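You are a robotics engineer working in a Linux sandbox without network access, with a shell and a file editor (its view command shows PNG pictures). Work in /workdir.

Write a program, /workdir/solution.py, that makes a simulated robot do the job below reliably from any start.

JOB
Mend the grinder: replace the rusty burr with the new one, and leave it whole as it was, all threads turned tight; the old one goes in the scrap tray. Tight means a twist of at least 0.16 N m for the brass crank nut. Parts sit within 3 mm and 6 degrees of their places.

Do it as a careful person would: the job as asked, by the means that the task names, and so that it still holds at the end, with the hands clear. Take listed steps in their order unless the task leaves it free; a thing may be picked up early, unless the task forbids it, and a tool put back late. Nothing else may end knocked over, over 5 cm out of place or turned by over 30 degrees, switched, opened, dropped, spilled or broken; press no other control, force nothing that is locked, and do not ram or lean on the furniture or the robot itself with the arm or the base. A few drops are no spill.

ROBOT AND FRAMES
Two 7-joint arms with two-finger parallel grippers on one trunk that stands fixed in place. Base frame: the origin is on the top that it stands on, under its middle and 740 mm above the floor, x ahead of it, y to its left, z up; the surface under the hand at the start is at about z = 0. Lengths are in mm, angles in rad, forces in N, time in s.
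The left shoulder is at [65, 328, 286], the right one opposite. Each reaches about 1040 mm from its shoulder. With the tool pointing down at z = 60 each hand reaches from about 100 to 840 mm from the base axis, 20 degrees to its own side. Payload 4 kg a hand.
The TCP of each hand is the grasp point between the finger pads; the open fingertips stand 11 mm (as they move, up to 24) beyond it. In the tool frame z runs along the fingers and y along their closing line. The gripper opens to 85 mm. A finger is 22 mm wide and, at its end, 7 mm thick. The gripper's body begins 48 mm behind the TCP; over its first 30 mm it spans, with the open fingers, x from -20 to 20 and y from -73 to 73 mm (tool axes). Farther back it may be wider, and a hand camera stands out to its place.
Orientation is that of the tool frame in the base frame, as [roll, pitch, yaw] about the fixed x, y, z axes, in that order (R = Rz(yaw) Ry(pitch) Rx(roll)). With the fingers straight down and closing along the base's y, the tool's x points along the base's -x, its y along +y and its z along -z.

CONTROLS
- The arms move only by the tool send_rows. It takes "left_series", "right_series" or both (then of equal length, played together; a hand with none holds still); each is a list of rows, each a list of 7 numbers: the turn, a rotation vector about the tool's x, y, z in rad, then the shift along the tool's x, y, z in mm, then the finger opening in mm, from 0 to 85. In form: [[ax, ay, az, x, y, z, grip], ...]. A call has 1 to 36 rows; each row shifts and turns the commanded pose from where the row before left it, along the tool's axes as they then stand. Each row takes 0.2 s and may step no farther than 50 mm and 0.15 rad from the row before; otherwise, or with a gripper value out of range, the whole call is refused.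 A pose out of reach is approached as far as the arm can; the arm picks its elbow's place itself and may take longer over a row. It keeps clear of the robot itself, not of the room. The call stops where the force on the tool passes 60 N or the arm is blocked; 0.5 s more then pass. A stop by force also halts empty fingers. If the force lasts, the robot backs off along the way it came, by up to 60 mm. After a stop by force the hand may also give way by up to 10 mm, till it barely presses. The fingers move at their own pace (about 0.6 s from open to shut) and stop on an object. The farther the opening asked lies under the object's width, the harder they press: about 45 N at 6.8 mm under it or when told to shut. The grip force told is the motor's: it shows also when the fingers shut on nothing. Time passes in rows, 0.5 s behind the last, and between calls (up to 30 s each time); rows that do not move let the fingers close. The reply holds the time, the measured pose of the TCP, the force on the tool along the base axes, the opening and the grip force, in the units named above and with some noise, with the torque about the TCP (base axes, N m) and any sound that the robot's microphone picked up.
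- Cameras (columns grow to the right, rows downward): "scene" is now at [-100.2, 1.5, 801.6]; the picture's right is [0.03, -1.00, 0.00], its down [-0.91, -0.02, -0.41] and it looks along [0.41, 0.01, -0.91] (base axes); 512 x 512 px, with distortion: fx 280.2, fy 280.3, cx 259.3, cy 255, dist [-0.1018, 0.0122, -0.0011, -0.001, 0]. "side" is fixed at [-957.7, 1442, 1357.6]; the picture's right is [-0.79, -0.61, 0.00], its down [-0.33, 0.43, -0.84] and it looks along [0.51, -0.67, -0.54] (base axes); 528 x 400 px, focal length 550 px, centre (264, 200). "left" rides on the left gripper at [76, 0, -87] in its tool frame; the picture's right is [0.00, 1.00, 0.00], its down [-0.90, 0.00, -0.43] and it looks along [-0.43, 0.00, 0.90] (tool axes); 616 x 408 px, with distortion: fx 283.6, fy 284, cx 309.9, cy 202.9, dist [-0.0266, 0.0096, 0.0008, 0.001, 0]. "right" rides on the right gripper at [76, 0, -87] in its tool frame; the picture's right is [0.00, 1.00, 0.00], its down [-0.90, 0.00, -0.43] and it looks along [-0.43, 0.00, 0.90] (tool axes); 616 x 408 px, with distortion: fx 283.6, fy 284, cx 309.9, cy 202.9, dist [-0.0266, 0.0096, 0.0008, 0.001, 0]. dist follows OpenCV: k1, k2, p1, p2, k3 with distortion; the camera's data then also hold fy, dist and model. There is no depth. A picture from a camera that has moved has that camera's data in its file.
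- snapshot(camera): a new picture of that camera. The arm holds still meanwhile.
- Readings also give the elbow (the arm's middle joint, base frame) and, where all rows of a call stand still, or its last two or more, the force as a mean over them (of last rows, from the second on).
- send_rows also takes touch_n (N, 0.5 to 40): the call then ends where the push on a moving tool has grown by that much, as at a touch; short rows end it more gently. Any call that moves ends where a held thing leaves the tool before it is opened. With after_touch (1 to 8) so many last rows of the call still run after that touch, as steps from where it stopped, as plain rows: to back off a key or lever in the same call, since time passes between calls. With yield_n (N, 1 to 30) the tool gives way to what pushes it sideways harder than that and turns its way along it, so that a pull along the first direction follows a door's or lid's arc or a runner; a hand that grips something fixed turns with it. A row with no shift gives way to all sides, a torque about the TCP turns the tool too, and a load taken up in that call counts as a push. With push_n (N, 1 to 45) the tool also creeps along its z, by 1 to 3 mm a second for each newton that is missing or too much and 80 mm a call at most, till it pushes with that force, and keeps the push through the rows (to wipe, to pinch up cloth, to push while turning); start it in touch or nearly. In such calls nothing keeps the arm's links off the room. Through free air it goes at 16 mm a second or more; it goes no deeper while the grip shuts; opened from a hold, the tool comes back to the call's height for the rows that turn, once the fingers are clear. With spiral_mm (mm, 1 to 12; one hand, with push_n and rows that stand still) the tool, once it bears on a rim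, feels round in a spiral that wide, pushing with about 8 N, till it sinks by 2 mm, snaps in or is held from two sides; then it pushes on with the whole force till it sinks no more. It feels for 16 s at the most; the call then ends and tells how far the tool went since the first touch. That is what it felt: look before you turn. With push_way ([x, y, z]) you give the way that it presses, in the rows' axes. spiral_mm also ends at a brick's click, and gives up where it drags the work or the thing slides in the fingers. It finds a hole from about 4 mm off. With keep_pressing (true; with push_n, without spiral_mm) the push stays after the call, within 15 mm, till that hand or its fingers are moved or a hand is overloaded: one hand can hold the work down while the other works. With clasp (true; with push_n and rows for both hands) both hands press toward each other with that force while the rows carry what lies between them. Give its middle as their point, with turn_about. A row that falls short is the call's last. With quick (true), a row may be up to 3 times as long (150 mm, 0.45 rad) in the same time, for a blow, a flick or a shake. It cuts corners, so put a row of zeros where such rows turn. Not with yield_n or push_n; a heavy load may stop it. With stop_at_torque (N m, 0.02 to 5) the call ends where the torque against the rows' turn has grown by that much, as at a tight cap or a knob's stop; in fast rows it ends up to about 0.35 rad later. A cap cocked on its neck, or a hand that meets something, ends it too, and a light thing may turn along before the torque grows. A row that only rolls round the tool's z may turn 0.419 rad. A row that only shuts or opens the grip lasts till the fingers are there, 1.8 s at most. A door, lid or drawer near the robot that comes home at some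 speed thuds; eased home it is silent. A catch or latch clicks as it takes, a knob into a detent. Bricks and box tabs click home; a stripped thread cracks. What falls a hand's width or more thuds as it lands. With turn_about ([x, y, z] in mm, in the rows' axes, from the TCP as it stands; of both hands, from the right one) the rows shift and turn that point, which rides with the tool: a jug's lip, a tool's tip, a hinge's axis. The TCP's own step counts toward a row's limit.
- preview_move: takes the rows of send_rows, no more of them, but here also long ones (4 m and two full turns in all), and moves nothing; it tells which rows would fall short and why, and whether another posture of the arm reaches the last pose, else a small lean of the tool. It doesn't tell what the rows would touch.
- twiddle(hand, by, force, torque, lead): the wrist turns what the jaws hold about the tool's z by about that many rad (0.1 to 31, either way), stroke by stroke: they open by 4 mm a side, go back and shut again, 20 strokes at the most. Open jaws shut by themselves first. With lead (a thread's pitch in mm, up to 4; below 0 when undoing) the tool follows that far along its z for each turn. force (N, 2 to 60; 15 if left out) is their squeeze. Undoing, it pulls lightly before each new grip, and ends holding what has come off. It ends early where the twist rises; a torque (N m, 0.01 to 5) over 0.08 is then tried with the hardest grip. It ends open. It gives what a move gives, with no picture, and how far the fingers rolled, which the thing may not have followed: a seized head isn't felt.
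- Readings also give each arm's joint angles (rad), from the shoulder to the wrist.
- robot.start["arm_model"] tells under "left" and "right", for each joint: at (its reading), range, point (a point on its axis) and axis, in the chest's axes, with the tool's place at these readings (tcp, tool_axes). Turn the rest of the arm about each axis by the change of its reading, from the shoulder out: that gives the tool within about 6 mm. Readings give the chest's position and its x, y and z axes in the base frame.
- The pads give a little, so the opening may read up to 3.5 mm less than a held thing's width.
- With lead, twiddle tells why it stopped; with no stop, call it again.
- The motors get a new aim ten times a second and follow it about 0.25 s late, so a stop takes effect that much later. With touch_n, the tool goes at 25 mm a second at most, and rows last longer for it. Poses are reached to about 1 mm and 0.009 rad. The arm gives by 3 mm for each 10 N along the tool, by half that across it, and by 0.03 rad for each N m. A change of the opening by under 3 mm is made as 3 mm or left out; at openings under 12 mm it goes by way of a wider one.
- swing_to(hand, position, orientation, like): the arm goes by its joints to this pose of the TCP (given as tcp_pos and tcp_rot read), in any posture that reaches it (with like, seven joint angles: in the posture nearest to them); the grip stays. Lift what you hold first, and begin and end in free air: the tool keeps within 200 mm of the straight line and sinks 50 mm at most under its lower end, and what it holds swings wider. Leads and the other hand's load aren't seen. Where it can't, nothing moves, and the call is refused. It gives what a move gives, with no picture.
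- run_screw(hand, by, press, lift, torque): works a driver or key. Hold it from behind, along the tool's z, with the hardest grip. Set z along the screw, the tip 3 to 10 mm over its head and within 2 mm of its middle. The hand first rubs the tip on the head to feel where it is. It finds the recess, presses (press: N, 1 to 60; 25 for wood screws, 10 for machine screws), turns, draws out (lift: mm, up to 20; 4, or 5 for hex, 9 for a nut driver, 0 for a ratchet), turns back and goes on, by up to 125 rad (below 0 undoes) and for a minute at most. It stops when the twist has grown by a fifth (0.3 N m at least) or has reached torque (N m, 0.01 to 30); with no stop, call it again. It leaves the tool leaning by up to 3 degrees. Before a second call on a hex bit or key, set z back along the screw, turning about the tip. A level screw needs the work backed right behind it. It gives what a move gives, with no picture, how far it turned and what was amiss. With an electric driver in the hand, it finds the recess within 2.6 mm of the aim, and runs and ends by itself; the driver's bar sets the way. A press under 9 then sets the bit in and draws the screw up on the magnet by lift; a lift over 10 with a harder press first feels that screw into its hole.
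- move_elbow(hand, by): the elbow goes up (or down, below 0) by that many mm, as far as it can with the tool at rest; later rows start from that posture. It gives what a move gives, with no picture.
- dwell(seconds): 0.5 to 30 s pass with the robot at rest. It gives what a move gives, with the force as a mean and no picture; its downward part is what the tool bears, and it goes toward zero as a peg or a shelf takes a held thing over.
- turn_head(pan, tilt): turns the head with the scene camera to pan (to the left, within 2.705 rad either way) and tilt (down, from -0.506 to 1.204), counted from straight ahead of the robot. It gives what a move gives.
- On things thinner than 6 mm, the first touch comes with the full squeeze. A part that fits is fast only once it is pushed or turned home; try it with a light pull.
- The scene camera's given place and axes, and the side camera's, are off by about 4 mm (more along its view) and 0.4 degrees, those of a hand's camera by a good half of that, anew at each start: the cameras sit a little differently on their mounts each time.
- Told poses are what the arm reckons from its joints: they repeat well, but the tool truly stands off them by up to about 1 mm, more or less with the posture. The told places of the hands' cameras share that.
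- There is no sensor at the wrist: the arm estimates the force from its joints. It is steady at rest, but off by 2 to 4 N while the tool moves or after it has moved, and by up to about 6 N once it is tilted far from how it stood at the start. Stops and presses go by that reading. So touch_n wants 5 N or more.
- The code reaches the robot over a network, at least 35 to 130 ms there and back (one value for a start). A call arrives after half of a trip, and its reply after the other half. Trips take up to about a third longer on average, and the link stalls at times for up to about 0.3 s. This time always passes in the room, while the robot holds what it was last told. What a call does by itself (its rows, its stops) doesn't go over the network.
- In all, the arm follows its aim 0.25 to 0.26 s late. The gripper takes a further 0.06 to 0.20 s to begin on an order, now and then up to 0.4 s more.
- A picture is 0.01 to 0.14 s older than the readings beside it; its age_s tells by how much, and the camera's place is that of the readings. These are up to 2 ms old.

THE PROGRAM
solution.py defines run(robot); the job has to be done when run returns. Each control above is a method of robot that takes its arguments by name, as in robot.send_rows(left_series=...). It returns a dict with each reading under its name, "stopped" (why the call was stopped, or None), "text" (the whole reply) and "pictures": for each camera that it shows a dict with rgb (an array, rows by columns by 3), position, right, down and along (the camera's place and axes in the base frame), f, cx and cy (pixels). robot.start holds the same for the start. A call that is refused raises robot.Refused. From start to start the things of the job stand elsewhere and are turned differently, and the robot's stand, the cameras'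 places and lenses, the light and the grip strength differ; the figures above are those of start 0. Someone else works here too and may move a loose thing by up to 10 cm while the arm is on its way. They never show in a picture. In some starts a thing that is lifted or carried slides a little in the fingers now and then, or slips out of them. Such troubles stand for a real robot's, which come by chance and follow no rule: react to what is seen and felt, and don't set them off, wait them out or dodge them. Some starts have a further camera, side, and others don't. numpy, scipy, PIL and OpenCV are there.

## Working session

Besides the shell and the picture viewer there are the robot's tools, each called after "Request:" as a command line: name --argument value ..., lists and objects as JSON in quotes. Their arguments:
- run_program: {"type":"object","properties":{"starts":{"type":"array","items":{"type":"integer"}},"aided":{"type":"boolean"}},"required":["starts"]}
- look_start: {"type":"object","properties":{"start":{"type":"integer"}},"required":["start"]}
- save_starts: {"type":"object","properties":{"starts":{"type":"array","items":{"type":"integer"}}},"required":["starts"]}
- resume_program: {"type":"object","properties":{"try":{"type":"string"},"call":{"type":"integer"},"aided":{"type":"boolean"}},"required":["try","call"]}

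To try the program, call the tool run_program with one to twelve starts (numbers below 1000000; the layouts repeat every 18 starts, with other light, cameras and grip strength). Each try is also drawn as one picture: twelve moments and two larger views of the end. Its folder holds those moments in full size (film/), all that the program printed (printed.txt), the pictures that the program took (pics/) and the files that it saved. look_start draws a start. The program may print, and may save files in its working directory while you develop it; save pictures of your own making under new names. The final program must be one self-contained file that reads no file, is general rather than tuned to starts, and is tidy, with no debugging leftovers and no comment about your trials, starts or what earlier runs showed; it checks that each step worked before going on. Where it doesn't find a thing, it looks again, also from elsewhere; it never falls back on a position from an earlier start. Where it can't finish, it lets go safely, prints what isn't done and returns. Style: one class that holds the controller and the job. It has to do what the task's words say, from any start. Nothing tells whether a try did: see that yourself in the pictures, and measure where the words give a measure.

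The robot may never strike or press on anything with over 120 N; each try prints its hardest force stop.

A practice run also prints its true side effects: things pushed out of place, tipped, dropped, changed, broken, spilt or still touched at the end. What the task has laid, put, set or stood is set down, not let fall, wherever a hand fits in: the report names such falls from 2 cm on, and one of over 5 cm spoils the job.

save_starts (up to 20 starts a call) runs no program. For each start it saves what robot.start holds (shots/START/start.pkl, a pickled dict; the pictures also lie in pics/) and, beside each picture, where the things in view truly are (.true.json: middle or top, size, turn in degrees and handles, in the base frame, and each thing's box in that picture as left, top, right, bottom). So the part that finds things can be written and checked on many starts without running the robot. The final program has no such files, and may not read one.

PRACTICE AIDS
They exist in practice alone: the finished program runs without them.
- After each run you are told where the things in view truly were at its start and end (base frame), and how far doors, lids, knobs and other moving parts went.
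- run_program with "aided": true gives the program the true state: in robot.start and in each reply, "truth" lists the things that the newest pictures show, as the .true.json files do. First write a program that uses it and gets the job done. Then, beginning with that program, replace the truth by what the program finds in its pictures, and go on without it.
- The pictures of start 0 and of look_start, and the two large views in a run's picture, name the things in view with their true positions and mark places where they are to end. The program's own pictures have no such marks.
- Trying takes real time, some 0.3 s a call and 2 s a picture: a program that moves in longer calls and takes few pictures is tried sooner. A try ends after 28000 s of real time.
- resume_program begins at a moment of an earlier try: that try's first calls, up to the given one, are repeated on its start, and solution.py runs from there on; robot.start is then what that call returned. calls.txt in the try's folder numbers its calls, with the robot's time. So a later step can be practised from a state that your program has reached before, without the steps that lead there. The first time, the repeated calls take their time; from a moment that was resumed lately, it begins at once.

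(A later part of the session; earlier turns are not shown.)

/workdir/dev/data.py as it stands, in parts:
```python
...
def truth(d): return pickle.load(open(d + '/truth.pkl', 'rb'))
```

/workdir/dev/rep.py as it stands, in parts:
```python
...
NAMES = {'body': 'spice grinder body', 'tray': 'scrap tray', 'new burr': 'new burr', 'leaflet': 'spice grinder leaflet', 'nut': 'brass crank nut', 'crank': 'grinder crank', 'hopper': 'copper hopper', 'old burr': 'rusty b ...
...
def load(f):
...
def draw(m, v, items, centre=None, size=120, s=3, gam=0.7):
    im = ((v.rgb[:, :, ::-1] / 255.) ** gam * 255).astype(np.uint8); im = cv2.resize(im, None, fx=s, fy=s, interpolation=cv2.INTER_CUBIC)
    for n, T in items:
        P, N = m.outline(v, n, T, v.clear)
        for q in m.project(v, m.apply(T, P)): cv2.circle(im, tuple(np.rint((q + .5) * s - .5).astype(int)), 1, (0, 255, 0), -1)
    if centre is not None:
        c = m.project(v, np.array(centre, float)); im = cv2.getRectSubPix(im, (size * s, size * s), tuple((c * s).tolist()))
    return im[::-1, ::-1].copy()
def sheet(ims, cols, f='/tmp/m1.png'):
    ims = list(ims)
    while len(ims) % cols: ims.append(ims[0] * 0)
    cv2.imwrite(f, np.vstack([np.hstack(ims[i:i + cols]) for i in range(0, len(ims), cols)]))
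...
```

```bash
cd /workdir && cat src/job.py src/tail.py; cat dev/log.py
```

```text
    # ------------------------------------------------------------------ handling parts

    def grasp_pose(self, name):
        """The tool's pose in the frame of the part that it grasps."""
        grip = self.GRIPS[name]
        return self.pose(grip.tcp, (0, grip.lean, 0)) @ DOWN

    def clear_height(self, name):
        """How high a part's foot has to be for it and the fingers to be clear of the grinder."""
        return self.SHAFT_TOP + (26 if name in ('nut', 'crank') else 14)

    def approach(self, name):
        """Bring the open fingers round a part, on the grinder or on the table."""
        grasp, on_grinder = self.grasp_pose(name), name in self.fitted
        skip = [name] + ['body', *self.fitted] * on_grinder
        if name == 'crank' and on_grinder:
            grasp = self.raised(grasp, -1.5)
        if name not in self.at:
            self.search(name)
        self.jaws(self.GRIPS[name].wide)
        for _ in range(5):
            pose = self.at[name]
            rise = max(225 - pose[2, 3] - grasp[2, 3], 40) if on_grinder else 70
            if name != 'crank':
                pose = self.best_yaw(pose[:3, 3], grasp, rise, skip, swing=np.pi / 2 * (name == 'nut' and on_grinder))
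            self.travel(self.raised(pose @ grasp, rise))
            if not self.find(name):
                continue
            pose = self.at[name] if name == 'crank' else self.pose(self.at[name][:3, 3], self.yaw_of(pose) * UP)
            self.move([self.raised(pose @ grasp, rise)])
            self.move([self.raised(pose @ grasp, 20)], 10.0, touch_n=8)
            self.centre(self.raised(pose @ grasp, 18), np.zeros(3))
            if on_grinder or self.find(name, 2.5):
                break
        else:
            raise self.Setback(f'the {name} does not stay in its place')
        goal = pose @ grasp
        if self.follow([goal], 3.0, touch_n=7) and self.tool()[2, 3] > goal[2, 3] + 2:
            raise self.Setback(f'the fingers met something above the {name}')
        self.at[name] = pose

    def close_on(self, name, opening=None):
        grip = self.GRIPS[name]
        self.jaws(opening or grip.shut)
        if abs(self.reading('gripper_width') - grip.width) > 2.5:
            self.jaws(grip.wide)
            raise self.Setback(f'the fingers did not close on the {name}')
        self.held, self.hold = name, inv(self.tool()) @ self.at[name]
        self.hold[1, 3] = 0.0

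    def upright(self, place=None):
        """The tool pose that holds the part upright, with its foot at this place or where it is."""
        pose = self.aim @ self.hold
        return self.pose(pose[:3, 3] if place is None else place, self.yaw_of(pose) * UP) @ inv(self.hold)

    def draw_off(self):
        """Lift the held part straight up the shaft."""
        name, start = self.held, (self.aim @ self.hold)[:3, 3]
        self.move([self.upright(start + 0.5 * UP)], 3.0)
        for _ in range(4):
            if not self.follow([self.upright([*start[:2], self.clear_height(name)])], 5.0, touch_n=12):
                del self.fitted[name]
                return
            self.follow([self.upright([*start[:2], self.at[name][2, 3] - 1])], 2.0, touch_n=8)
        self.follow([self.upright(start)], 3.0, touch_n=8)
        raise self.Setback(f'the {name} sticks on the shaft')

    def take(self, name):
        """Pick a part up, from the grinder or from the table."""
        self.approach(name)
        if name == 'nut' and name in self.fitted:
            self.unscrew()
        else:
            self.close_on(name)
        if name in self.fitted:
            self.draw_off()
        else:
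            self.move([self.raised(self.aim, 45)], 12.0)
        self.measure_hold(self.look())

    def let_go(self, name, opening=None):
        """Open the fingers and draw them up."""
        self.held = None
        self.jaws(opening or self.GRIPS[name].wide)
        height = 225 if name in self.fitted else self.aim[2, 3] + 70
        self.move([self.raised(self.aim, max(height - self.aim[2, 3], 30))], 10.0, touch_n=10)

    def set_down(self, pose, opening=None):
        """Stand the held part at this pose, by touch."""
        name, goal = self.held, pose @ inv(self.hold)
        self.move([self.raised(goal, 14)], 10.0, touch_n=8)
        for force in (6, 9):
            touched = self.follow([self.raised(goal, -8)], 2.0, touch_n=force)
            if touched and self.at[name][2, 3] < pose[2, 3] + 5:
                self.at[name] = pose
                return self.let_go(name, opening)
        raise self.Setback(f'the {name} did not come to rest at the height expected')

    def free_place(self, name):
        """A bare place for a part, near the grinder but clear of everything and far from the table's edges."""
        places = self.places(15)
        cells = self.cell(places)
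        size = {'crank': 55, 'hopper': 30}.get(name, 20)
        room = self.distance(places + 10 * UP) - size
        cost = (np.maximum(85 - room, 0) / 20) ** 2 + (np.maximum(size + 20 - self.pick(self.bare, cells), 0) / 8) ** 2
        cost += (np.maximum(160 - self.pick(self.inland, cells), 0) / 40) ** 2
        cost += norm(places - self.at['body'][:3, 3], axis=1) / 120
        cost += (np.maximum(230 - norm(places, axis=1), 0) / 25) ** 2
        for height in (40, self.CLEAR):
            cost += self.posture(np.array([self.pose(place + height * UP) @ DOWN for place in places]))[0]
        for height in (300, 450, 600):
            cost += (np.maximum(150 - self.distance(places + height * UP), 0) / 25) ** 2
        shunned = self.awkward + [self.at[other][:3, 3] for other in ['new burr'] if other in self.at and other not in [*self.fitted, name]]
        for place in shunned:
            cost += (np.maximum(170 - norm(places - place, axis=1), 0) / 40) ** 2
        return places[cost.argmin()]

    def put_aside(self):
        """Stand the held part on a free place of the table."""
        name = self.held
        middle = self.pose((-36.0 * (name == 'crank'), 0, 0))
        pose = self.best_yaw(self.free_place(name), middle @ inv(self.hold), 60) @ middle
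        self.travel(self.raised(pose @ inv(self.hold), 50))
        self.set_down(pose)
        self.find(name)

    def scrap(self):
        """Stand the held burr in the tray."""
        if 'tray' not in self.at:
            self.search('tray')
        for _ in range(5):
            tray = self.at['tray']
            pose = self.best_yaw(tray[:3, 3] + 4 * UP, inv(self.hold), 110, ['tray'],
                                 lambda yaws: 3 * np.cos(yaws - self.yaw_of(tray)) ** 2)
            self.travel(self.raised(pose @ inv(self.hold), 110))
            if self.find('tray'):
                pose = self.pose([*self.at['tray'][:2, 3], 4], self.yaw_of(pose) * UP) @ self.pose((-6, 0, 0))
                self.move([self.raised(pose @ inv(self.hold), rise) for rise in (110, 50)], 10.0, touch_n=10)
                if self.find('tray', 5.0):
                    break
        else:
            raise self.Setback('the tray does not stay in its place')
        self.set_down(pose, 52)
        self.find('old burr')
        if (np.abs(self.between(self.at['tray'], self.at['old burr'])[1][:2]) > [46, 31]).any():
            raise self.Setback('the old burr is not in the tray')

    def slide_on(self):
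        """Put the held part on the shaft and push it down to its seat; the nut goes as far as the thread."""
        name = self.held
        high, entry = self.clear_height(name), self.ENTRY[name]
        home = self.SEAT[name] + {'nut': 11, 'hopper': 3}.get(name, 6)
        for _ in range(4):
            pose = self.seat(name)
            if name != 'crank':
                pose = self.best_yaw(pose[:3, 3], inv(self.hold), high - pose[2, 3], ['body', *self.fitted],
                                     swing=np.pi / 2 * (name == 'nut'))
            self.travel(self.raised(pose, high - pose[2, 3]) @ inv(self.hold))
            if self.find('body'):
                break
        else:
            raise self.Setback('the grinder does not stay in its place')
        yaw = self.yaw_of(self.seat(name) if name == 'crank' else pose)

        def tool_at(height, offset=(0, 0)):
            return self.pose(self.at['body'][:3, 3] + height * UP, yaw * UP) @ self.pose((*offset, 0)) @ inv(self.hold)

        for attempt, offset in enumerate([(0, 0), (0, 0), (0.8, 0), (-0.8, 0), (0, 0.8), (0, -0.8), (1.6, 0), (-1.6, 0)]):
            if attempt % 2 == 0:
                self.move([tool_at(entry + 8 if attempt else high)], 6.0)
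                view = self.look()
                self.measure_hold(view)
                if not self.locate(view, 'body', 30):
                    raise self.Setback('the grinder is not where it was')
            self.move([tool_at(entry + 8, offset)], 8.0, touch_n=10)
            self.centre(tool_at(entry + 3, offset), self.hold[:3, 3])
            for force in (6, 10):
                self.follow([tool_at(self.SEAT[name] - 5, offset)], 3.0, touch_n=force)
                height = self.at[name][2, 3] - self.at['body'][2, 3]
                if height < home or height > entry - 3:
                    break
            if height < home:
                self.fitted[name] = inv(self.at['body']) @ self.seat(name)
                return
            self.follow([self.raised(self.aim, entry + 4 - height)], 4.0, touch_n=15)
        raise self.Setback(f'the {name} does not go on')

    def settle_crank(self):
        """Let go of the crank with its hub caught on the shaft's shoulder, where it sags least."""
        for tilt in (0.03, 0.03, 0.015, 0.0, 0.015):
            if not self.held:
                self.approach('crank')
                self.close_on('crank')
                level = self.seat('crank') @ inv(self.hold)
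                self.move([self.raised(level, 2), self.raised(level, 11)], 3.0)
                self.follow([self.raised(level, -5)], 3.0, touch_n=6)
            top = self.pose(12.7 * UP)
            start, hand = self.aim @ self.hold @ top, inv(self.hold @ top)
            for motion in ([(0, 0, 0)], [(4, tilt, 0)], [(4, tilt, yaw) for yaw in (0.05, -0.05, 0.03, 0)], [(1, tilt + 0.015, 0)]):
                self.move([start @ self.pose((2, 0, -press), (0, nod, yaw)) @ hand for press, nod, yaw in motion], 1.0)
            self.let_go('crank')
            self.find('crank')
            turn = self.between(self.seat('crank'), self.at['crank'])[0]
            if turn[1] < 0.054 and abs(turn[2]) < 0.04:
                return

    # ------------------------------------------------------------------ the nut

    def roll(self, angle, press=0.0):
        """Push the hand ahead by press, and roll it about its own axis; an angle above zero tightens."""
        start = self.aim @ self.pose(press * UP)
        self.move([start @ self.pose(turn=share * angle * UP) for share in (0, 0.5, 1)])

    def regrip(self, middle, lead, turns):
        """Open the fingers and roll them to a yaw, lead from the middle one, round the nut that is turns off its seat."""
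        self.held = None
        self.jaws(38)
        self.roll(self.wrap(self.split(self.aim)[0] - middle) - lead)
        self.at['nut'] = self.pose(self.seat('nut')[:3, 3] + turns * self.PITCH * UP, (middle + lead) * UP)
        self.move([self.at['nut'] @ self.grasp_pose('nut')])

    def comes_off(self):
        """Pull at the held nut, by less than the grinder weighs. Returns whether it followed."""
        start, height = self.aim, self.tool()[2, 3]
        self.move([self.raised(start, 5)], 2.0)
        if self.tool()[2, 3] > height + 2.2:
            return True
        self.move([start])
        return False

    def unscrew(self):
        """Turn the nut, half a turn a stroke, until it has come off its thread and is held."""
        middle = self.split(self.aim)[0]
        loose = (self.at['nut'][2, 3] - self.seat('nut')[2, 3]) / self.PITCH
        for turns in np.arange(np.clip(np.floor(loose - 1), 0, self.TURNS), self.TURNS + 4, 0.5):
            self.regrip(middle, -np.pi / 2, min(turns, self.TURNS + 0.5))
            self.close_on('nut')
            self.roll(-np.pi)
            if turns >= self.TURNS and self.comes_off():
                return
        raise self.Setback('the nut does not come off')

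    def twist(self):
        """Turn the nut on by one of its flats, with a firm grip. Returns the highest twist that it bore.

        The torque reading varies with the joint angles, so that of the same turn with open jaws is taken off.
        """
        start, torques = self.aim, np.zeros((2, 9))
        for gripping in (0, 1):
            if gripping:
                self.move([start])
                self.close_on('nut')
            for step in range(9):
                self.move([start @ self.pose(turn=0.065 * (step + 1) * UP)])
                torques[gripping, step] = self.reading('torque')[2]
        return np.convolve(torques[1] - torques[0], [0.5, 0.5], 'valid').max()

    def screw_on(self):
        """Turn the nut, which is held on the start of its thread, down until it is tight."""
        middle = self.split(self.aim)[0]
        self.roll(np.pi / 2)
        for turns in np.arange(self.TURNS - 0.25, -4, -0.5):
            self.regrip(middle, np.pi / 2, max(turns, 0))
            self.close_on('nut', 27)
            self.roll(np.pi / 2 if 0 < turns < 0.5 else np.pi, 1.0)
            if turns < 0.5:
                self.regrip(middle, 0.0, 0.0)
                if self.twist() >= self.TIGHT + 0.06:
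                    return self.let_go('nut')
        raise self.Setback('the nut does not become tight')

    # ------------------------------------------------------------------ the job

    def prepare(self):
        """Get both arms out of the way, find the things and choose the arm on the leaflet's open side."""
        for hand in ('left', 'right'):
            self.rest(hand)
        missing = ['leaflet', 'body', 'tray', 'new burr']
        for pan, tilt in ((0.0, 1.0), (0.35, 0.9), (-0.35, 0.9)):
            if missing:
                found = self.survey(missing, pan, tilt)
                missing = [name for name in missing if name not in found]
        side = self.at['body'][1, 3] if 'body' in self.at else 0.0
        self.hand, idle = ('left', 'right') if side > (self.at['leaflet'][1, 3] if 'leaflet' in self.at else 0) else ('right', 'left')
        self.shoulder = self.chain(self.hand, self.REST)[0][1]
        self.at['idle hand'] = self.tool(idle)
        self.aim = self.tool()

    def remove(self, name):
        if not self.held:
            self.take(name)
        self.scrap() if name == 'old burr' else self.put_aside()

    def install(self, name):
        if not self.held:
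            self.take(name)
        self.slide_on()
        if name == 'crank':
            return self.settle_crank()
        if name == 'nut':
            self.screw_on()
        else:
            self.let_go(name)
        self.find(name)
        turn, shift = self.between(self.seat(name), self.at[name])
        if shift[2] > 2.6 or norm(turn[:2]) > 0.07:
            raise self.Setback(f'the {name} is not down on its seat')

    def recover(self):
        """Get the hand into free air after a setback, and find what was lost."""
        self.aim = self.tool()
        if self.held in self.fitted:
            self.let_go(self.held)
        if not self.held:
            self.jaws(min(self.reading('gripper_width') + 12, 85))
        self.follow([self.raised(self.aim, max(240 - self.aim[2, 3], 0))], 8.0, touch_n=15)
        if self.lost:
            self.jaws(85)
            self.seek(self.lost)
            self.lost = None

    def persist(self, action, *arguments):
        for attempt in range(7):
            try:
                if attempt:
                    self.recover()
                return action(*arguments)
            except self.Setback as setback:
                trouble = str(setback)
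                print(f'Setback: {trouble}.')
        raise self.Failed(trouble)

    def withdraw(self):
        """Set down what is still held, and take the hand out of the way."""
        self.lost = None
        self.recover()
        if self.held:
            self.put_aside()
        self.travel(self.chain(self.hand, self.REST)[1])

    def run(self):
        steps = [('finding the grinder', self.calibrate)]
        steps += [(f'taking off the {name}', self.remove, name) for name in ('nut', 'crank', 'hopper', 'old burr')]
        steps += [(f'fitting the {name}', self.install, name) for name in ('new burr', 'hopper', 'crank', 'nut')]
        try:
            self.prepare()
            while steps:
                self.persist(*steps[0][1:])
                steps.pop(0)
            print('The grinder is mended.')
        except (self.Failed, self.robot.Refused) as failure:
            print(f'Stopped: {failure}. Not done: {", ".join(step[0] for step in steps)}.')
        try:
            if self.hand:
                self.persist(self.withdraw)
        except (self.Failed, self.robot.Refused) as failure:
            print(f'The hand stays where it is: {failure}.')


def run(robot):
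    Mender(robot).run()


import pickle, time, traceback
NAMES = {'body': 'spice grinder body', 'tray': 'scrap tray', 'new burr': 'new burr', 'leaflet': 'spice grinder leaflet', 'nut': 'brass crank nut', 'crank': 'grinder crank', 'hopper': 'copper hopper', 'old burr': 'rusty burr'}
MID = {'body': (0, 0, 86), 'tray': (0, 0, 11), 'new burr': (0, 0, 11), 'old burr': (0, 0, 11), 'leaflet': (0, 0, 133), 'nut': (0, 0, 7.5), 'crank': (36, 0, 20), 'hopper': (0, 0, 33)}
np.set_printoptions(precision=1, suppress=True, linewidth=250)


class Dev(Mender):
    def __init__(s, robot):
        s.f = open('log.txt', 'w', buffering=1); s.n = 0; s.depth = 0; s.truth = {}; s.calls = 0
        super().__init__(robot)
    def say(s, *a): print('%6.1f' % s.readings['time_s'], ' ' * s.depth, *a, file=s.f)
    def off(s, n, pose=None):
        t = s.truth.get(NAMES.get(n)); pose = s.at.get(n) if pose is None else pose
        if not t or pose is None: return ''
        return 'est-true %s tilt %s' % (s.apply(pose, MID[n]) - t['centre'], t['tilt'])
    def call(s, control, **kw):
        r = super().call(control, **kw); s.calls += 1
        for o in r.get('truth') or []:
            if 'centre' in o:
                old = s.truth.get(o['name'])
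                if old and norm(np.subtract(old['centre'], o['centre'])) > 1.8 and NAMES.get(s.held) != o['name'] and not (control == 'twiddle' and 'nut' in o['name']): s.say('!! MOVED', o['name'], old['centre'], '->', o['centre'], o['yaw'], o['tilt'])
                s.truth[o['name']] = o
        if s.held and control != 'snapshot' and NAMES[s.held] in s.truth and any(o['name'] == NAMES[s.held] for o in r.get('truth') or []):
            t = s.truth[NAMES[s.held]]; rel = s.apply(inv(s.tool()), t['centre']); old = getattr(s, 'rel', None)
            if old and old[0] == s.held and norm(rel - old[1]) > 2.3: s.say('!! SLID', s.held, old[1], '->', rel, 'true', t['centre'], t['yaw'], t['tilt'])
            s.rel = (s.held, rel)
        elif not s.held: s.rel = None
        extra = [l for l in r['text'].split('\n') if not l.startswith(('left_', 'right_', 'chest', 'head', 'time', 'taken', 'right joints', 'left joints', 'truth')) and l.strip()]
        if s.hand and control != 'snapshot':
            k = {a: (len(b) if 'series' in a else b) for a, b in kw.items() if a not in ('hand', 'position', 'orientation', 'like')}
            s.say('#%d' % s.calls, control[:7], *k.values(), s.reading('tcp_pos'), 'w', s.reading('gripper_width'), 'F', s.reading('ft_force'), 'q', s.reading('joint angles'), 'ez', int(s.reading('elbow')[2]), s.off(s.held, s.tool() @ s.hold) if s.held else '', '; '.join(extra)[:200])
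        elif control == 'snapshot':
            p = list(r['pictures'].values())[0]; s.n += 1
            state = dict(at=dict(s.at), held=s.held, hold=s.hold, fitted=dict(s.fitted), mount=s.mount, wood=s.wood, crank_yaw=s.crank_yaw, hand=s.hand, truth=dict(s.truth),
                         tool=s.tool() if s.hand else None, width=s.reading('gripper_width') if s.hand else None, table=s.table, inland=s.inland, bare=s.bare, shoulder=s.shoulder)
            p = dict(p); p['rgb'] = cv2.imencode('.png', p['rgb'])[1]
            pickle.dump((p, state), open('v_%03d.pkl' % s.n, 'wb')); s.say('#%d' % s.calls, 'PIC', s.n)
        return r
    def refine(s, view, name, pose, spread, clear):
        T, sh = super().refine(view, name, pose, spread, clear); s.say('refine', name, 'share %.2f' % sh, T[:3, 3], 'tilt %.1f' % np.degrees(np.arccos(min(T[2, 2], 1))), s.off(name, T)); return T, sh
    def fit_hold(s, view, pose, spread):
        T, sh = super().fit_hold(view, pose, spread); s.say('fit_hold', 'share %.2f' % sh, (inv(view.tool) @ T)[:3, 3], 'tilt %.1f' % np.degrees(np.arccos(min(T[2, 2], 1))), s.off(s.held, T)); return T, sh
    def reachable(s, path):
        ok = super().reachable(path)
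        if not ok: s.say('! unreachable', path[0][:3, 3], path[-1][:3, 3])
        return ok
    def spot(s, view, name, *a):
        T, sc = super().spot(view, name, *a); s.say('spot', name, 'score %.2f' % sc, T[:3, 3], s.off(name, T)); return T, sc


def wrap_method(name):
    inner = getattr(Mender, name)
    def method(s, *a, **k):
        s.say('>', name, *[x for x in a if isinstance(x, (str, float, int))]); s.depth += 1
        try:
            r = inner(s, *a, **k)
            if isinstance(r, (bool, float, np.bool_, str, list)): s.say('=', r)
            if name == 'calibrate': s.say('mount', s.mount[:3, 3], Rotation.from_matrix(s.mount[:3, :3]).as_rotvec() * 1000, 'crank', np.degrees(s.crank_yaw), s.off('body'), s.off('crank'))
            return r
        except (Mender.Setback, Mender.Failed) as e:
            if not hasattr(e, 'told'): e.told = 1; s.say('!! RAISED', type(e).__name__, e)
            raise
        finally: s.depth -= 1
    setattr(Dev, name, method)


for _n in DEV_METHODS: wrap_method(_n)


def run(robot):
    m = Dev(robot)
    try: m.run()
    except Exception as e: print('EXC', repr(e)); m.say('!! EXC', traceback.format_exc())
    for o in m.truth.values(): m.say('END', o['name'], o['centre'], o['yaw'], o['tilt'])
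```

```bash
cd /workdir; cat dev/sum.sh dev/lg.sh dev/res.py dev/rep.py; ls runs | tail -30; dev/sum.sh 029 | cut -c1-220
```

```text
#!/bin/bash
# usage: sum.sh run
for d in /workdir/runs/$1_*; do echo "== $(basename $d) $(tail -n 1 $d/log.txt | cut -c1-7)s $(tr '\n' ' ' < $d/printed.txt | cut -c1-400)"
grep -e '!! SLID' -e '!! EXC' -e 'unreachable' $d/log.txt | sed 's/  */ /g' | cut -c1-150 | head -n 8
grep END $d/log.txt | grep -v leaflet | sed -e 's/.*END //' -e 's/\.0//g' -e 's/spice grinder //' -e 's/grinder //' -e 's/copper //' -e 's/brass crank //' -e 's/scrap //' | tr '\n' ';'; echo; done
#!/bin/bash
# usage: lg.sh run_start from to
awk -v a=${2:-0} -v b=${3:-99999} '$1>=a && $1<=b' /workdir/runs/$1/log.txt | grep -v -e '> travel' -e '= True' | sed -e 's/  */ /g' -e 's/\[ /[/g' -e 's/ \]/]/g' -e 's/send_ro //' | cut -c1-${4:-210}


def restore(robot, folder, n):
    import glob
    m = Dev(robot)
    st = pickle.load(open('/workdir/runs/%s/v_%03d.pkl' % (folder, n), 'rb'))[1]
    for k, v in st.items():
        if k not in ('tool', 'width'): setattr(m, k, v)
    if 'arm_model' not in robot.start:
        robot.start['arm_model'] = pickle.load(open('/workdir/shots/%d/start.pkl' % (int(folder.split('start')[1]) % 18), 'rb'))['arm_model']
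    m.aim = m.tool(); m.opening = float(m.reading('gripper_width')) if not m.held else m.GRIPS[m.held].shut
    return m


def tr(m, *names):
    return ' | '.join('%s %s y%s t%s' % (n, m.truth[NAMES[n]]['centre'], m.truth[NAMES[n]]['yaw'], m.truth[NAMES[n]]['tilt']) for n in names)
import sys, pickle, glob; sys.path.insert(0, '/workdir')
import numpy as np, cv2
src = ''.join(open(f'/workdir/src/{n}.py').read() for n in ('head', 'geom', 'models', 'vision', 'motion', 'find', 'job'))
exec(src)
np.set_printoptions(precision=1, suppress=True, linewidth=200)
NAMES = {'body': 'spice grinder body', 'tray': 'scrap tray', 'new burr': 'new burr', 'leaflet': 'spice grinder leaflet', 'nut': 'brass crank nut', 'crank': 'grinder crank', 'hopper': 'copper hopper', 'old burr': 'rusty burr'}
MID = {'body': (0, 0, 86), 'tray': (0, 0, 11), 'new burr': (0, 0, 11), 'old burr': (0, 0, 11), 'leaflet': (0, 0, 133), 'nut': (0, 0, 7.5), 'crank': (36, 0, 20), 'hopper': (0, 0, 33)}
class R: pass
_starts = {}
def state(f): return pickle.load(open(f, 'rb'))[1]
def load(f):
    p, st = pickle.load(open(f, 'rb')); p['rgb'] = cv2.imdecode(p['rgb'], 1)
    lay = int(f.split('start')[1].split('/')[0]) % 18
    if lay not in _starts: _starts[lay] = pickle.load(open(f'/workdir/shots/{lay}/start.pkl', 'rb'))
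    r = R(); r.start = _starts[lay]; m = Mender(r)
    for k, v in st.items():
        if k not in ('tool', 'width'): setattr(m, k, v)
    if isinstance(m.fitted, list): m.fitted = {n: np.linalg.inv(m.at['body']) @ m.at[n] if n in m.at else m.pose(m.SEAT[n] * UP) for n in m.fitted}
    hand = p['rgb'].shape[1] != 512
    v = m.develop(p, st['tool'], st['width']) if hand else m.develop(p); v.rgb = p['rgb']; m.aim = st['tool']
    return m, v
def off(m, n, pose=None):
    t = m.truth.get(NAMES[n]); pose = m.at[n] if pose is None else pose
    return m.apply(pose, MID[n]) - t['centre'] if t else np.full(3, np.nan)
def tilt(T): return np.degrees(np.arccos(min(T[2, 2], 1)))
def draw(m, v, items, centre=None, size=120, s=3, gam=0.7):
    im = ((v.rgb[:, :, ::-1] / 255.) ** gam * 255).astype(np.uint8); im = cv2.resize(im, None, fx=s, fy=s, interpolation=cv2.INTER_CUBIC)
    for n, T in items:
        P, N = m.outline(v, n, T, v.clear)
        for q in m.project(v, m.apply(T, P)): cv2.circle(im, tuple(np.rint((q + .5) * s - .5).astype(int)), 1, (0, 255, 0), -1)
    if centre is not None:
        c = m.project(v, np.array(centre, float)); im = cv2.getRectSubPix(im, (size * s, size * s), tuple((c * s).tolist()))
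    return im[::-1, ::-1].copy()
def sheet(ims, cols, f='/tmp/m1.png'):
    ims = list(ims)
    while len(ims) % cols: ims.append(ims[0] * 0)
    cv2.imwrite(f, np.vstack([np.hstack(ims[i:i + cols]) for i in range(0, len(ims), cols)]))
def files(pat): return sorted(glob.glob(f'/workdir/runs/{pat}/v_*.pkl'))
025_start2
025_start3
025_start5
025_start7
025_start9
026_start0
026_start10
026_start12
026_start15
026_start2
026_start3
026_start9
027_start12
028_start11
028_start13
028_start14
028_start16
028_start4
028_start6
028_start8
029_start1
029_start10
029_start12
029_start13
029_start14
029_start15
029_start17
029_start4
029_start5
029_start7
== 029_start1  685.9 s Setback: the arm finds no way to its aim. Setback: the old burr has slipped out of the fingers. Setback: the new burr does not sit in the fingers as it should. The grinder is mended. 
 212.1 ! unreachable [501.9 -97.2 221. ] [122.1 230. 73. ]
 212.1 ! unreachable [501.9 -97.2 240. ] [122.1 230. 73. ]
 212.1 ! unreachable [501.9 -97.2 270. ] [122.1 230. 73. ]
 212.1 ! unreachable [501.9 -97.2 300. ] [122.1 230. 73. ]
 304.5 !! SLID old burr [-6.9 -0.4 17.8] -> [-54. -1.7 77.4] true [476.0, -102.0, 86.0] 6.0 0
body [476, -102, 86] 13 0;new burr [477, -102, 86] -44 0;hopper [477, -102, 105] 14 0;crank [513, -94, 162] 13 4;nut [476, -102, 166] 107 0;rusty burr [737, -190, 15] -15 0;tray [734, -197, 11] -17 0;
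== 029_start10  226.2 s Setback: the arm finds no way to its aim. Setback: the arm finds no way to its aim. Setback: the arm finds no way to its aim. Setback: the arm finds no way to its aim. Setback: the arm finds no wa
 196.5 ! unreachable [ 511.7 -214.4 222.7] [ 720.7 -191.5 222.7]
 196.5 ! unreachable [ 511.7 -214.4 240. ] [ 720.7 -191.5 222.7]
 205.1 ! unreachable [ 511.7 -213.9 240.5] [ 720.7 -191.5 222.7]
 205.1 ! unreachable [ 511.7 -213.9 270. ] [ 720.7 -191.5 222.7]
 207.9 ! unreachable [ 511.4 -214.1 240.7] [ 720.7 -191.5 222.7]
 207.9 ! unreachable [ 511.4 -214.1 270. ] [ 720.7 -191.5 222.7]
 210.7 ! unreachable [ 511.4 -214.1 240.7] [ 720.7 -191.5 222.7]
 210.7 ! unreachable [ 511.4 -214.1 270. ] [ 720.7 -191.5 222.7]
body [694, -185, 86] -12 0;new burr [532, -42, 11] -3 0;hopper [694, -185, 105] -12 0;crank [731, -193, 162] -12 4;nut [511, -214, 8] 115 0;tray [915, -80, 11] -22 0;rusty burr [694, -185, 86] -12 0;
== 029_start12  819.6 s Setback: the old burr has slipped out of the fingers. Setback: the old burr does not stay in its place. Setback: the old burr does not stay in its place. Setback: the old burr does not stay in its
 374.7 !! SLID old burr [-6.4 -0.3 17.6] -> [-9.1 0.3 22.1] true [805.0, -91.0, 118.0] -45.0 2
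 376.0 !! SLID old burr [-9.1 0.3 22.1] -> [-79.6 -20.6 81.1] true [804.0, -67.0, 15.0] 63.0 180
body [562, -32, 86] 58 0;new burr [413, 87, 11] 80 0;hopper [540, -324, 33] 28 0;crank [674, -236, 20] -170 0;nut [510, -205, 8] 107 0;rusty burr [804, -67, 15] 63 180;tray [803, -92, 11] 36 0;
== 029_start13  676.2 s The grinder is mended. 
body [591, -3, 86] -37 0;new burr [591, -2, 86] -22 0;hopper [591, -3, 105] -44 0;crank [621, -26, 162] -37 4;nut [591, -3, 166] 44 0;tray [802, -142, 11] 94 0;rusty burr [807, -146, 15] -147 0;
== 029_start14 1823.1 s Setback: the crank has slipped out of the fingers. Setback: the crank does not stay in its place. Setback: the arm fell short of its aim. Setback: the crank does not stay in its place. Setback: th
 468.6 !! SLID crank [-14.6 0.1 6.3] -> [ 45.9 43.6 214.5] true [577.0, 193.0, 12.0] 176.0 96
 692.0 ! unreachable [ 169.9 -160.2 270. ] [ 170. -330. 270.]
 829.4 ! unreachable [340.1 179.7 270. ] [340. 10. 270.]
 829.4 ! unreachable [340.1 179.7 300. ] [340. 10. 270.]
 870.9 ! unreachable [340.1 180. 270. ] [340. 10. 270.]
 870.9 ! unreachable [340.1 180. 300. ] [340. 10. 270.]
 870.9 ! unreachable [340.1 180. 350. ] [340. 10. 270.]
 870.9 ! unreachable [340.1 180. 400. ] [340. 10. 270.]
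body [245, 66, 86] -65 0;new burr [245, 66, 86] -163 0;hopper [245, 66, 105] -84 0;crank [578, 194, 12] 180 90;nut [448, 111, 8] 36 0;rusty burr [324, -185, 15] 70 0;tray [313, -183, 11] -93 0;
== 029_start15  678.9 s Setback: the hopper has slipped out of the fingers. The grinder is mended. 
 251.3 !! SLID hopper [-1.9 -0. 33.8] -> [-2.1 -0.6 76.3] true [617.0, 143.0, 105.0] 175.0 0
body [617, 142, 86] 172 0;new burr [617, 142, 86] 25 0;hopper [616, 143, 105] 170 0;crank [579, 148, 162] 172 4;nut [617, 142, 166] -95 0;rusty burr [434, 106, 15] -171 0;tray [433, 102, 11] 145 0;
== 029_start17  702.6 s The grinder is mended. 
body [544, -137, 86] 56 0;new burr [544, -138, 86] -44 0;hopper [543, -138, 105] 57 0;crank [565, -105, 162] 56 4;nut [544, -137, 166] 153 0;rusty burr [760, 10, 15] 56 0;tray [757, 5, 11] -30 0;
== 029_start4  657.0 s Setback: the nut has slipped out of the fingers. Setback: the nut does not stay in its place. Setback: the nut does not stay in its place. Setback: the nut does not stay in its place. Setback: the 
 174.0 !! SLID nut [ 0.5 0.8 17.8] -> [ 0.1 -26.7 134.2] true [354.0, 31.0, 8.0] -18.0 180
body [537, -209, 86] -3 0;new burr [491, -90, 11] -62 0;hopper [537, -209, 105] -3 0;crank [575, -211, 162] -3 4;nut [354, 31, 8] -18 180;rusty burr [537, -209, 86] -3 0;tray [825, -56, 11] 8 0;
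== 029_start5  652.6 s The grinder is mended. 
body [628, -125, 86] 13 0;new burr [628, -124, 86] -95 0;hopper [627, -124, 105] 41 0;crank [665, -116, 162] 13 4;nut [628, -125, 166] 94 0;tray [807, -100, 11] 11 0;rusty burr [809, -95, 15] 13 0;
== 029_start7  671.7 s Setback: the arm finds no way to its aim. The grinder is mended. 
 268.7 ! unreachable [449.9 -68. 253.3] [119.7 229.9 117.2]
 268.7 ! unreachable [449.9 -68. 270. ] [119.7 229.9 117.2]
 268.7 ! unreachable [449.9 -68. 300. ] [119.7 229.9 117.2]
body [449, -68, 86] 1 0;new burr [449, -68, 86] -89 0;hopper [449, -68, 105] 1 0;crank [487, -67, 162] 1 4;nut [449, -68, 166] 74 0;rusty burr [682, -193, 15] -29 0;tray [677, -192, 11] 39 0;
```

```bash
cd /workdir && dev/lg.sh 029_start10 185 206 260; echo; dev/lg.sh 029_start4 160 180 260; echo; dev/lg.sh 029_start14 455 475 260; echo;  dev/lg.sh 029_start12 368 380 260
```

```text
 186.3 #98 17 12 [511.2 -213.5 74.9] w 28.8 F [-1.8 1.4 0.] q [-0.2 0.8 -0.6 1.7 0.6 0.8 -0.1] ez 592 est-true [-0.8 -0.1 -1.1] tilt 0 
 186.3 > set_down
 188.3 #99 4 8 [512. -213.8 40.] w 28.8 F [-0.8 1. -0.1] q [-0.1 0.8 -0.6 1.8 0.6 0.7 -0.1] ez 575 est-true [-1. -0.4 -1.] tilt 0 
 191.1 #100 12 6 [511.3 -214.3 24.5] w 28.8 F [-0.9 1.6 1.1] q [-0.1 0.8 -0.6 1.8 0.7 0.7 -0.1] ez 569 est-true [-0.7 -0.9 -1.5] tilt 0 stopped in row 11 (right hand): the force on the tool changed by as much as was asked; the commanded pose now lies on the ro
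 191.1 > let_go nut
 192.0 #101 1 [511.3 -214.3 24.4] w 49.9 F [-0.6 1.6 1.] q [-0.1 0.8 -0.6 1.8 0.7 0.7 -0.1] ez 569 
 195.4 #102 7 10 [512.1 -214.6 95.] w 49.9 F [-0.2 1.1 -1.5] q [-0.2 0.7 -0.6 1.7 0.6 0.9 -0.] ez 603 
 195.4 > find nut
 195.4 #103 PIC 9
 195.4 > locate nut
 195.4 refine nut share 0.86 [511.3 -214.8 -0.2] tilt 0.0 est-true [0.3 -0.8 -0.7] tilt 0
 195.4 > remove crank
 195.4 > take crank
 195.4 > approach crank
 196.5 #104 1 [512. -213.7 94.4] w 34.1 F [-0.9 0.4 -0.6] q [-0.2 0.7 -0.6 1.7 0.6 0.9 -0.] ez 602 
 196.5 ! unreachable [511.7 -214.4 222.7] [720.7 -191.5 222.7]
 196.5 ! unreachable [511.7 -214.4 240.] [720.7 -191.5 222.7]
 196.5 !! RAISED NoWay the arm finds no way to its aim
 196.5 > recover
 197.6 #105 1 [512. -213.7 94.4] w 46.0 F [-1. 0.4 -0.5] q [-0.2 0.7 -0.6 1.7 0.6 0.9 -0.] ez 602 
 204.1 #106 19 15 [511.4 -214.1 240.9] w 46.0 F [0.3 0.5 -1.5] q [-0.2 0.5 -0.8 1.5 0.4 1.2 0.1] ez 649 
 204.1 > remove crank
 204.1 > take crank
 204.1 > approach crank
 205.1 #107 1 [511.4 -214.1 240.7] w 34.1 F [0.5 0.6 -1.6] q [-0.2 0.5 -0.8 1.5 0.4 1.2 0.1] ez 649 
 205.1 ! unreachable [511.7 -213.9 240.5] [720.7 -191.5 222.7]
 205.1 ! unreachable [511.7 -213.9 270.] [720.7 -191.5 222.7]
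 205.1 !! RAISED NoWay the arm finds no way to its aim
 205.1 > recover

 162.6 #88 9 [536.9 -208.3 191.1] w 28.7 F [-1.3 1.4 0.7] q [-0.3 0.8 -1. 1.5 0.7 1.3 1.1] ez 595 est-true [0. 0.5 -0.2] tilt 0 
 162.6 > comes_off
 163.7 #89 3 [537. -208.4 195.3] w 28.7 F [0.3 0.2 -2.] q [-0.3 0.8 -1. 1.5 0.7 1.3 1.1] ez 597 est-true [0.1 0.4 -0.] tilt 0 
 163.7 > draw_off
 164.5 #90 1 [535.9 -208.3 196.5] w 28.7 F [0.5 0.3 -1.3] q [-0.3 0.8 -1. 1.5 0.7 1.3 1.1] ez 596 est-true [0. 0.5 0.2] tilt 0 
 166.2 #91 6 12 [536. -208. 224.2] w 28.7 F [0.2 1. -2.4] q [-0.3 0.7 -1. 1.4 0.6 1.3 1.2] ez 606 est-true [0.2 -0.2 -0.1] tilt 0 
 166.2 #92 PIC 8
 166.2 > measure_hold
 166.2 fit_hold share 0.95 [0.4 0.3 25.8] tilt 0.2 est-true [0.2 0.5 -0.1] tilt 0
 166.2 fit_hold share 0.95 [1.4 0.4 24.6] tilt 0.3 est-true [0. 1.4 1.1] tilt 0
 166.2 > put_aside
 169.6 #93 12 [373. 14.2 240.8] w 28.7 F [0.5 -0.6 0.9] q [0.4 0.5 -0.8 1.5 0.4 1.2 -0.3] ez 649 est-true [-0.4 0.2 -0.5] tilt 0 
 174.0 !! SLID nut [0.5 0.8 17.8] -> [0.1 -26.7 134.2] true [354.0, 31.0, 8.0] -18.0 180
 174.0 #94 17 12 [374. 14.1 142.3] w 19.9 F [0.6 1.2 2.4] q [0.4 0.7 -0.7 1.7 0.5 1. -0.4] ez 621 est-true [20.6 -16.9 116.] tilt 180 heard: thud; stopped in row 11 (right hand): the held thing left the tool; the commanded pose is now the measured one
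 174.0 !! RAISED Setback the nut has slipped out of the fingers
 174.0 > recover
 175.0 #95 1 [373.9 14.1 142.2] w 31.8 F [0.6 1.1 2.4] q [0.4 0.7 -0.7 1.7 0.5 1. -0.4] ez 621 
 179.4 #96 13 15 [374.1 14.2 239.9] w 31.8 F [0.8 0.3 -0.3] q [0.4 0.5 -0.8 1.5 0.4 1.2 -0.3] ez 649 

 457.2 #215 15 12 [538.3 244.5 95.8] w 34.3 F [-0.9 1.3 0.2] q [-0.1 0.7 -0.4 1.7 0.4 0.9 -0.3] ez 608 
 457.2 > find crank
 457.2 #216 PIC 33
 457.2 > locate crank
 457.2 refine crank share 0.94 [563.8 240.1 0.7] tilt 0.0 est-true [3.4 -0.6 0.7] tilt 0
 458.2 #217 1 [538.4 244.5 95.7] w 34.3 F [-0.5 0.8 0.1] q [-0.1 0.7 -0.4 1.6 0.4 0.9 -0.3] ez 607 
 460.9 #218 5 8 [538.6 244.3 45.5] w 34.3 F [-0.2 0.2 -0.8] q [-0.1 0.8 -0.4 1.7 0.4 0.8 -0.3] ez 584 
 461.7 #219 1 [538.5 244.4 43.5] w 34.3 F [0.1 0.1 -0.5] q [-0.1 0.8 -0.4 1.7 0.4 0.7 -0.4] ez 582 
 461.7 > find crank 2.5
 461.7 #220 PIC 34
 461.7 > locate crank
 461.7 refine crank share 0.78 [563.8 240.1 0.8] tilt 0.0 est-true [3.4 -0.6 0.8] tilt 0
 463.8 #221 6 7 [538.7 244.2 25.9] w 34.3 F [0.2 -0.4 0.4] q [-0.1 0.8 -0.4 1.7 0.4 0.7 -0.4] ez 573 
 463.8 > close_on crank
 465.0 #222 1 [538.7 244.6 26.1] w 13.3 F [0.1 -0.1 0.3] q [-0.1 0.8 -0.4 1.7 0.4 0.7 -0.4] ez 573 
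 466.5 #223 4 [538.4 244.6 71.3] w 12.7 F [0.5 1.1 -1.5] q [-0.1 0.7 -0.4 1.7 0.4 0.8 -0.3] ez 596 est-true [4.1 -0.5 0.9] tilt 0 
 466.5 #224 PIC 35
 466.5 > measure_hold
 466.5 fit_hold share 0.49 [25.3 -0.6 25.4] tilt 0.0 est-true [4. 0.1 0.9] tilt 0
 466.5 fit_hold share 0.64 [23.4 -0.4 31.1] tilt 0.4 est-true [2. 0.3 -5.] tilt 0
 466.5 > slide_on
 468.6 !! SLID crank [-14.6 0.1 6.3] -> [45.9 43.6 214.5] true [577.0, 193.0, 12.0] 176.0 96
 468.6 #225 23 [538.6 244.2 226.3] w 0.0 F [0.3 0.5 -0.1] q [-0.1 0.5 -0.5 1.5 0.3 1.2 -0.2] ez 647 est-true [-50.8 53.9 203.] tilt 96 heard: thud; stopped in row 6 (left hand): the held thing left the tool; the commanded pose is now the measured one
 468.6 !! RAISED Setback the crank has slipped out of the fingers
 468.6 > recover
 469.7 #226 1 [538.6 244.2 226.2] w 12.0 F [-0.6 1. -0.7] q [-0.1 0.5 -0.5 1.5 0.3 1.2 -0.2] ez 647 
 470.9 #227 2 15 [538.6 244.2 240.5] w 12.0 F [0.1 1. -0.7] q [-0.1 0.5 -0.5 1.4 0.3 1.2 -0.2] ez 651 
 472.4 #228 1 [538.6 244.2 240.1] w 85.3 F [0. 1. -0.7] q [-0.1 0.5 -0.5 1.4 0.3 1.2 -0.2] ez 651 
 472.4 > seek crank
 472.4 > search crank
 472.4 > glance crank
 472.4 > overlook
 473.8 #229 3 [562. 240.5 269.7] w 85.3 F [-1.1 1. -0.9] q [-0.1 0.6 -0.5 1.3 0.3 1.4 -0.2] ez 644 
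 473.8 #230 PIC 36
 473.8 > locate crank inf
 473.8 refine crank share 0.05 [561.5 235.7 0.] tilt 0.0 est-true [19.5 42. 8.] tilt 90
 473.8 spot crank score 0.42 [619. 207. 0.] est-true [5.3 8.3 8.] tilt 90
 473.8 refine crank share 0.39 [624.6 206.2 0.] tilt 0.0 est-true [10.6 12.7 8.] tilt 90
 473.8 = False
 473.8 = False

 368.9 #194 9 [799.6 -86.3 269.7] w 42.9 F [-0.7 0.2 -2.9] q [0.7 1. 0.6 0.6 0.1 1.2 -1.] ez 509 est-true [0.1 -0.4 0.2] tilt 1 
 374.7 !! SLID old burr [-6.4 -0.3 17.6] -> [-9.1 0.3 22.1] true [805.0, -91.0, 118.0] -45.0 2
 374.7 #195 13 12 [799.2 -87.5 140.9] w 42.4 F [-0.5 0.2 -0.2] q [0.8 1.1 0.6 0.9 0. 0.9 -1.1] ez 471 est-true [-0.3 0.4 5.4] tilt 2 
 374.7 > find tray
 374.7 #196 PIC 30
 374.7 > locate tray
 374.7 refine tray share 0.77 [803.4 -90.9 -1.] tilt 0.0 est-true [0.4 1.1 -1.] tilt 0
 376.0 !! SLID old burr [-9.1 0.3 22.1] -> [-79.6 -20.6 81.1] true [804.0, -67.0, 15.0] 63.0 180
 376.0 #197 7 10 [802.8 -90.8 128.] w 36.4 F [0.6 -0.1 0.4] q [0.7 1.1 0.6 0.9 0. 0.9 -1.1] ez 463 est-true [4.3 -26.9 95.5] tilt 180 stopped in row 3 (right hand): the held thing left the tool; the commanded pose is now the measured one
 376.0 !! RAISED Setback the old burr has slipped out of the fingers
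 376.0 > recover
 377.0 #198 1 [802.9 -90.6 127.5] w 48.4 F [0.2 0.1 0.7] q [0.7 1.1 0.6 0.9 0. 0.9 -1.1] ez 463 
```

```bash
cd /workdir && grep -n "RAISED" runs/029_start1/log.txt; grep -h -e '!! SLID' runs/0[12]*/log.txt | sed 's/  */ /g' | cut -c1-150; ls runs/029_start1 | head -20; cat runs/029_start12/*.txt | grep -i -e "side eff" -e dropped | head
```

```text
220: 212.1     !! RAISED NoWay the arm finds no way to its aim
320: 304.5     !! RAISED Setback the old burr has slipped out of the fingers
455: 398.3     !! RAISED Setback the new burr does not sit in the fingers as it should
 331.1 !! SLID crank [-9.3 1.4 3.5] -> [-9.6 -1.5 4. ] true [511.0, 242.0, 237.0] 170.0 0
 328.8 !! SLID nut [-0.4 -0.3 17.6] -> [ -3.7 -0.4 189.4] true [509.0, -207.0, 8.0] 104.0 0
 184.0 !! SLID nut [ 1.5 -0.5 17.1] -> [-2.5 -0.3 22.4] true [245.0, 65.0, 173.0] 105.0 1
 167.0 !! SLID nut [-0.4 0.1 17.3] -> [-2.3 0. 41.3] true [537.0, -209.0, 173.0] -158.0 0
 304.5 !! SLID old burr [-6.9 -0.4 17.8] -> [-54. -1.7 77.4] true [476.0, -102.0, 86.0] 6.0 0
 374.7 !! SLID old burr [-6.4 -0.3 17.6] -> [-9.1 0.3 22.1] true [805.0, -91.0, 118.0] -45.0 2
 376.0 !! SLID old burr [-9.1 0.3 22.1] -> [-79.6 -20.6 81.1] true [804.0, -67.0, 15.0] 63.0 180
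 468.6 !! SLID crank [-14.6 0.1 6.3] -> [ 45.9 43.6 214.5] true [577.0, 193.0, 12.0] 176.0 96
 251.3 !! SLID hopper [-1.9 -0. 33.8] -> [-2.1 -0.6 76.3] true [617.0, 143.0, 105.0] 175.0 0
 174.0 !! SLID nut [ 0.5 0.8 17.8] -> [ 0.1 -26.7 134.2] true [354.0, 31.0, 8.0] -18.0 180
calls.txt
film
film.png
log.txt
pics
printed.txt
solution.py
v_001.pkl
v_002.pkl
v_003.pkl
v_004.pkl
v_005.pkl
v_006.pkl
v_007.pkl
v_008.pkl
v_009.pkl
v_010.pkl
v_011.pkl
v_012.pkl
v_013.pkl
```

```bash
cd /workdir && grep -n "PIC" runs/029_start4/log.txt | sed -n 8,14p; grep -n "PIC" runs/029_start12/log.txt | sed -n 30,36p; cat > /tmp/a.py <<'E'
exec(open('/workdir/dev/rep.py').read())
ims=[]
for run,ns,name in (('029_start4',(9,10,11,12),'nut'),('029_start12',(31,32,33,34),'old burr'),('029_start14',(35,36,37,40),'crank')):
    for n in ns:
        m,v=load('/workdir/runs/%s/v_%03d.pkl'%(run,n))
        t=m.truth[NAMES[name]]
        print(run,n,t['centre'],t['yaw'],t['tilt'],t.get('size'),v.camera[:3,3], v.rgb.shape)
        ims.append(draw(m,v,[],t['centre'],100,3))
sheet(ims,4)
E
python3 /tmp/a.py
```

```text
161: 166.2    #92 PIC 8
181: 181.8       #99 PIC 9
196: 192.0      #103 PIC 10
209: 197.6      #109 PIC 11
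220: 200.4         #111 PIC 12
230: 209.3      #114 PIC 13
241: 213.5      #118 PIC 14
458: 374.7     #196 PIC 30
476: 385.8       #202 PIC 31
491: 396.8      #206 PIC 32
502: 400.2         #208 PIC 33
512: 409.8      #211 PIC 34
523: 413.1         #213 PIC 35
533: 422.8      #216 PIC 36
029_start4 9 [354.0, 31.0, 8.0] -18.0 180 [30.0, 30.0, 15.0] [425.7  74.9 362.3] (408, 616, 3)
029_start4 10 [354.0, 31.0, 8.0] -18.0 180 [30.0, 30.0, 15.0] [404.9  92.5 186.3] (408, 616, 3)
029_start4 11 [354.0, 31.0, 8.0] -18.0 180 [30.0, 30.0, 15.0] [406.2  92.  136.3] (408, 616, 3)
029_start4 12 [354.0, 31.0, 8.0] -18.0 180 [30.0, 30.0, 15.0] [406.3  93.8 361.8] (408, 616, 3)
029_start12 31 [804.0, -67.0, 15.0] 63.0 180 [44.0, 44.0, 22.0] [812.  -91.1 386.3] (408, 616, 3)
029_start12 32 [804.0, -67.0, 15.0] 63.0 180 [44.0, 44.0, 22.0] [804.4 -65.6 214.7] (408, 616, 3)
029_start12 33 [804.0, -67.0, 15.0] 63.0 180 [44.0, 44.0, 22.0] [808.3 -64.4 387.4] (408, 616, 3)
029_start12 34 [804.0, -67.0, 15.0] 63.0 180 [44.0, 44.0, 22.0] [804.  -66.3 215.3] (408, 616, 3)
029_start14 35 [524.0, 247.0, 65.0] 170.0 0 [96.0, 24.0, 40.0] [614.9 230.5 162.1] (408, 616, 3)
029_start14 36 [578.0, 194.0, 12.0] 180.0 90 [96.0, 24.0, 40.0] [638.5 226.6 360.3] (408, 616, 3)
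029_start14 37 [578.0, 194.0, 12.0] 180.0 90 [96.0, 24.0, 40.0] [-89.7   0.1 811.5] (512, 512, 3)
029_start14 40 [578.0, 194.0, 12.0] 180.0 90 [96.0, 24.0, 40.0] [588.3 348.7 361.4] (408, 616, 3)
```

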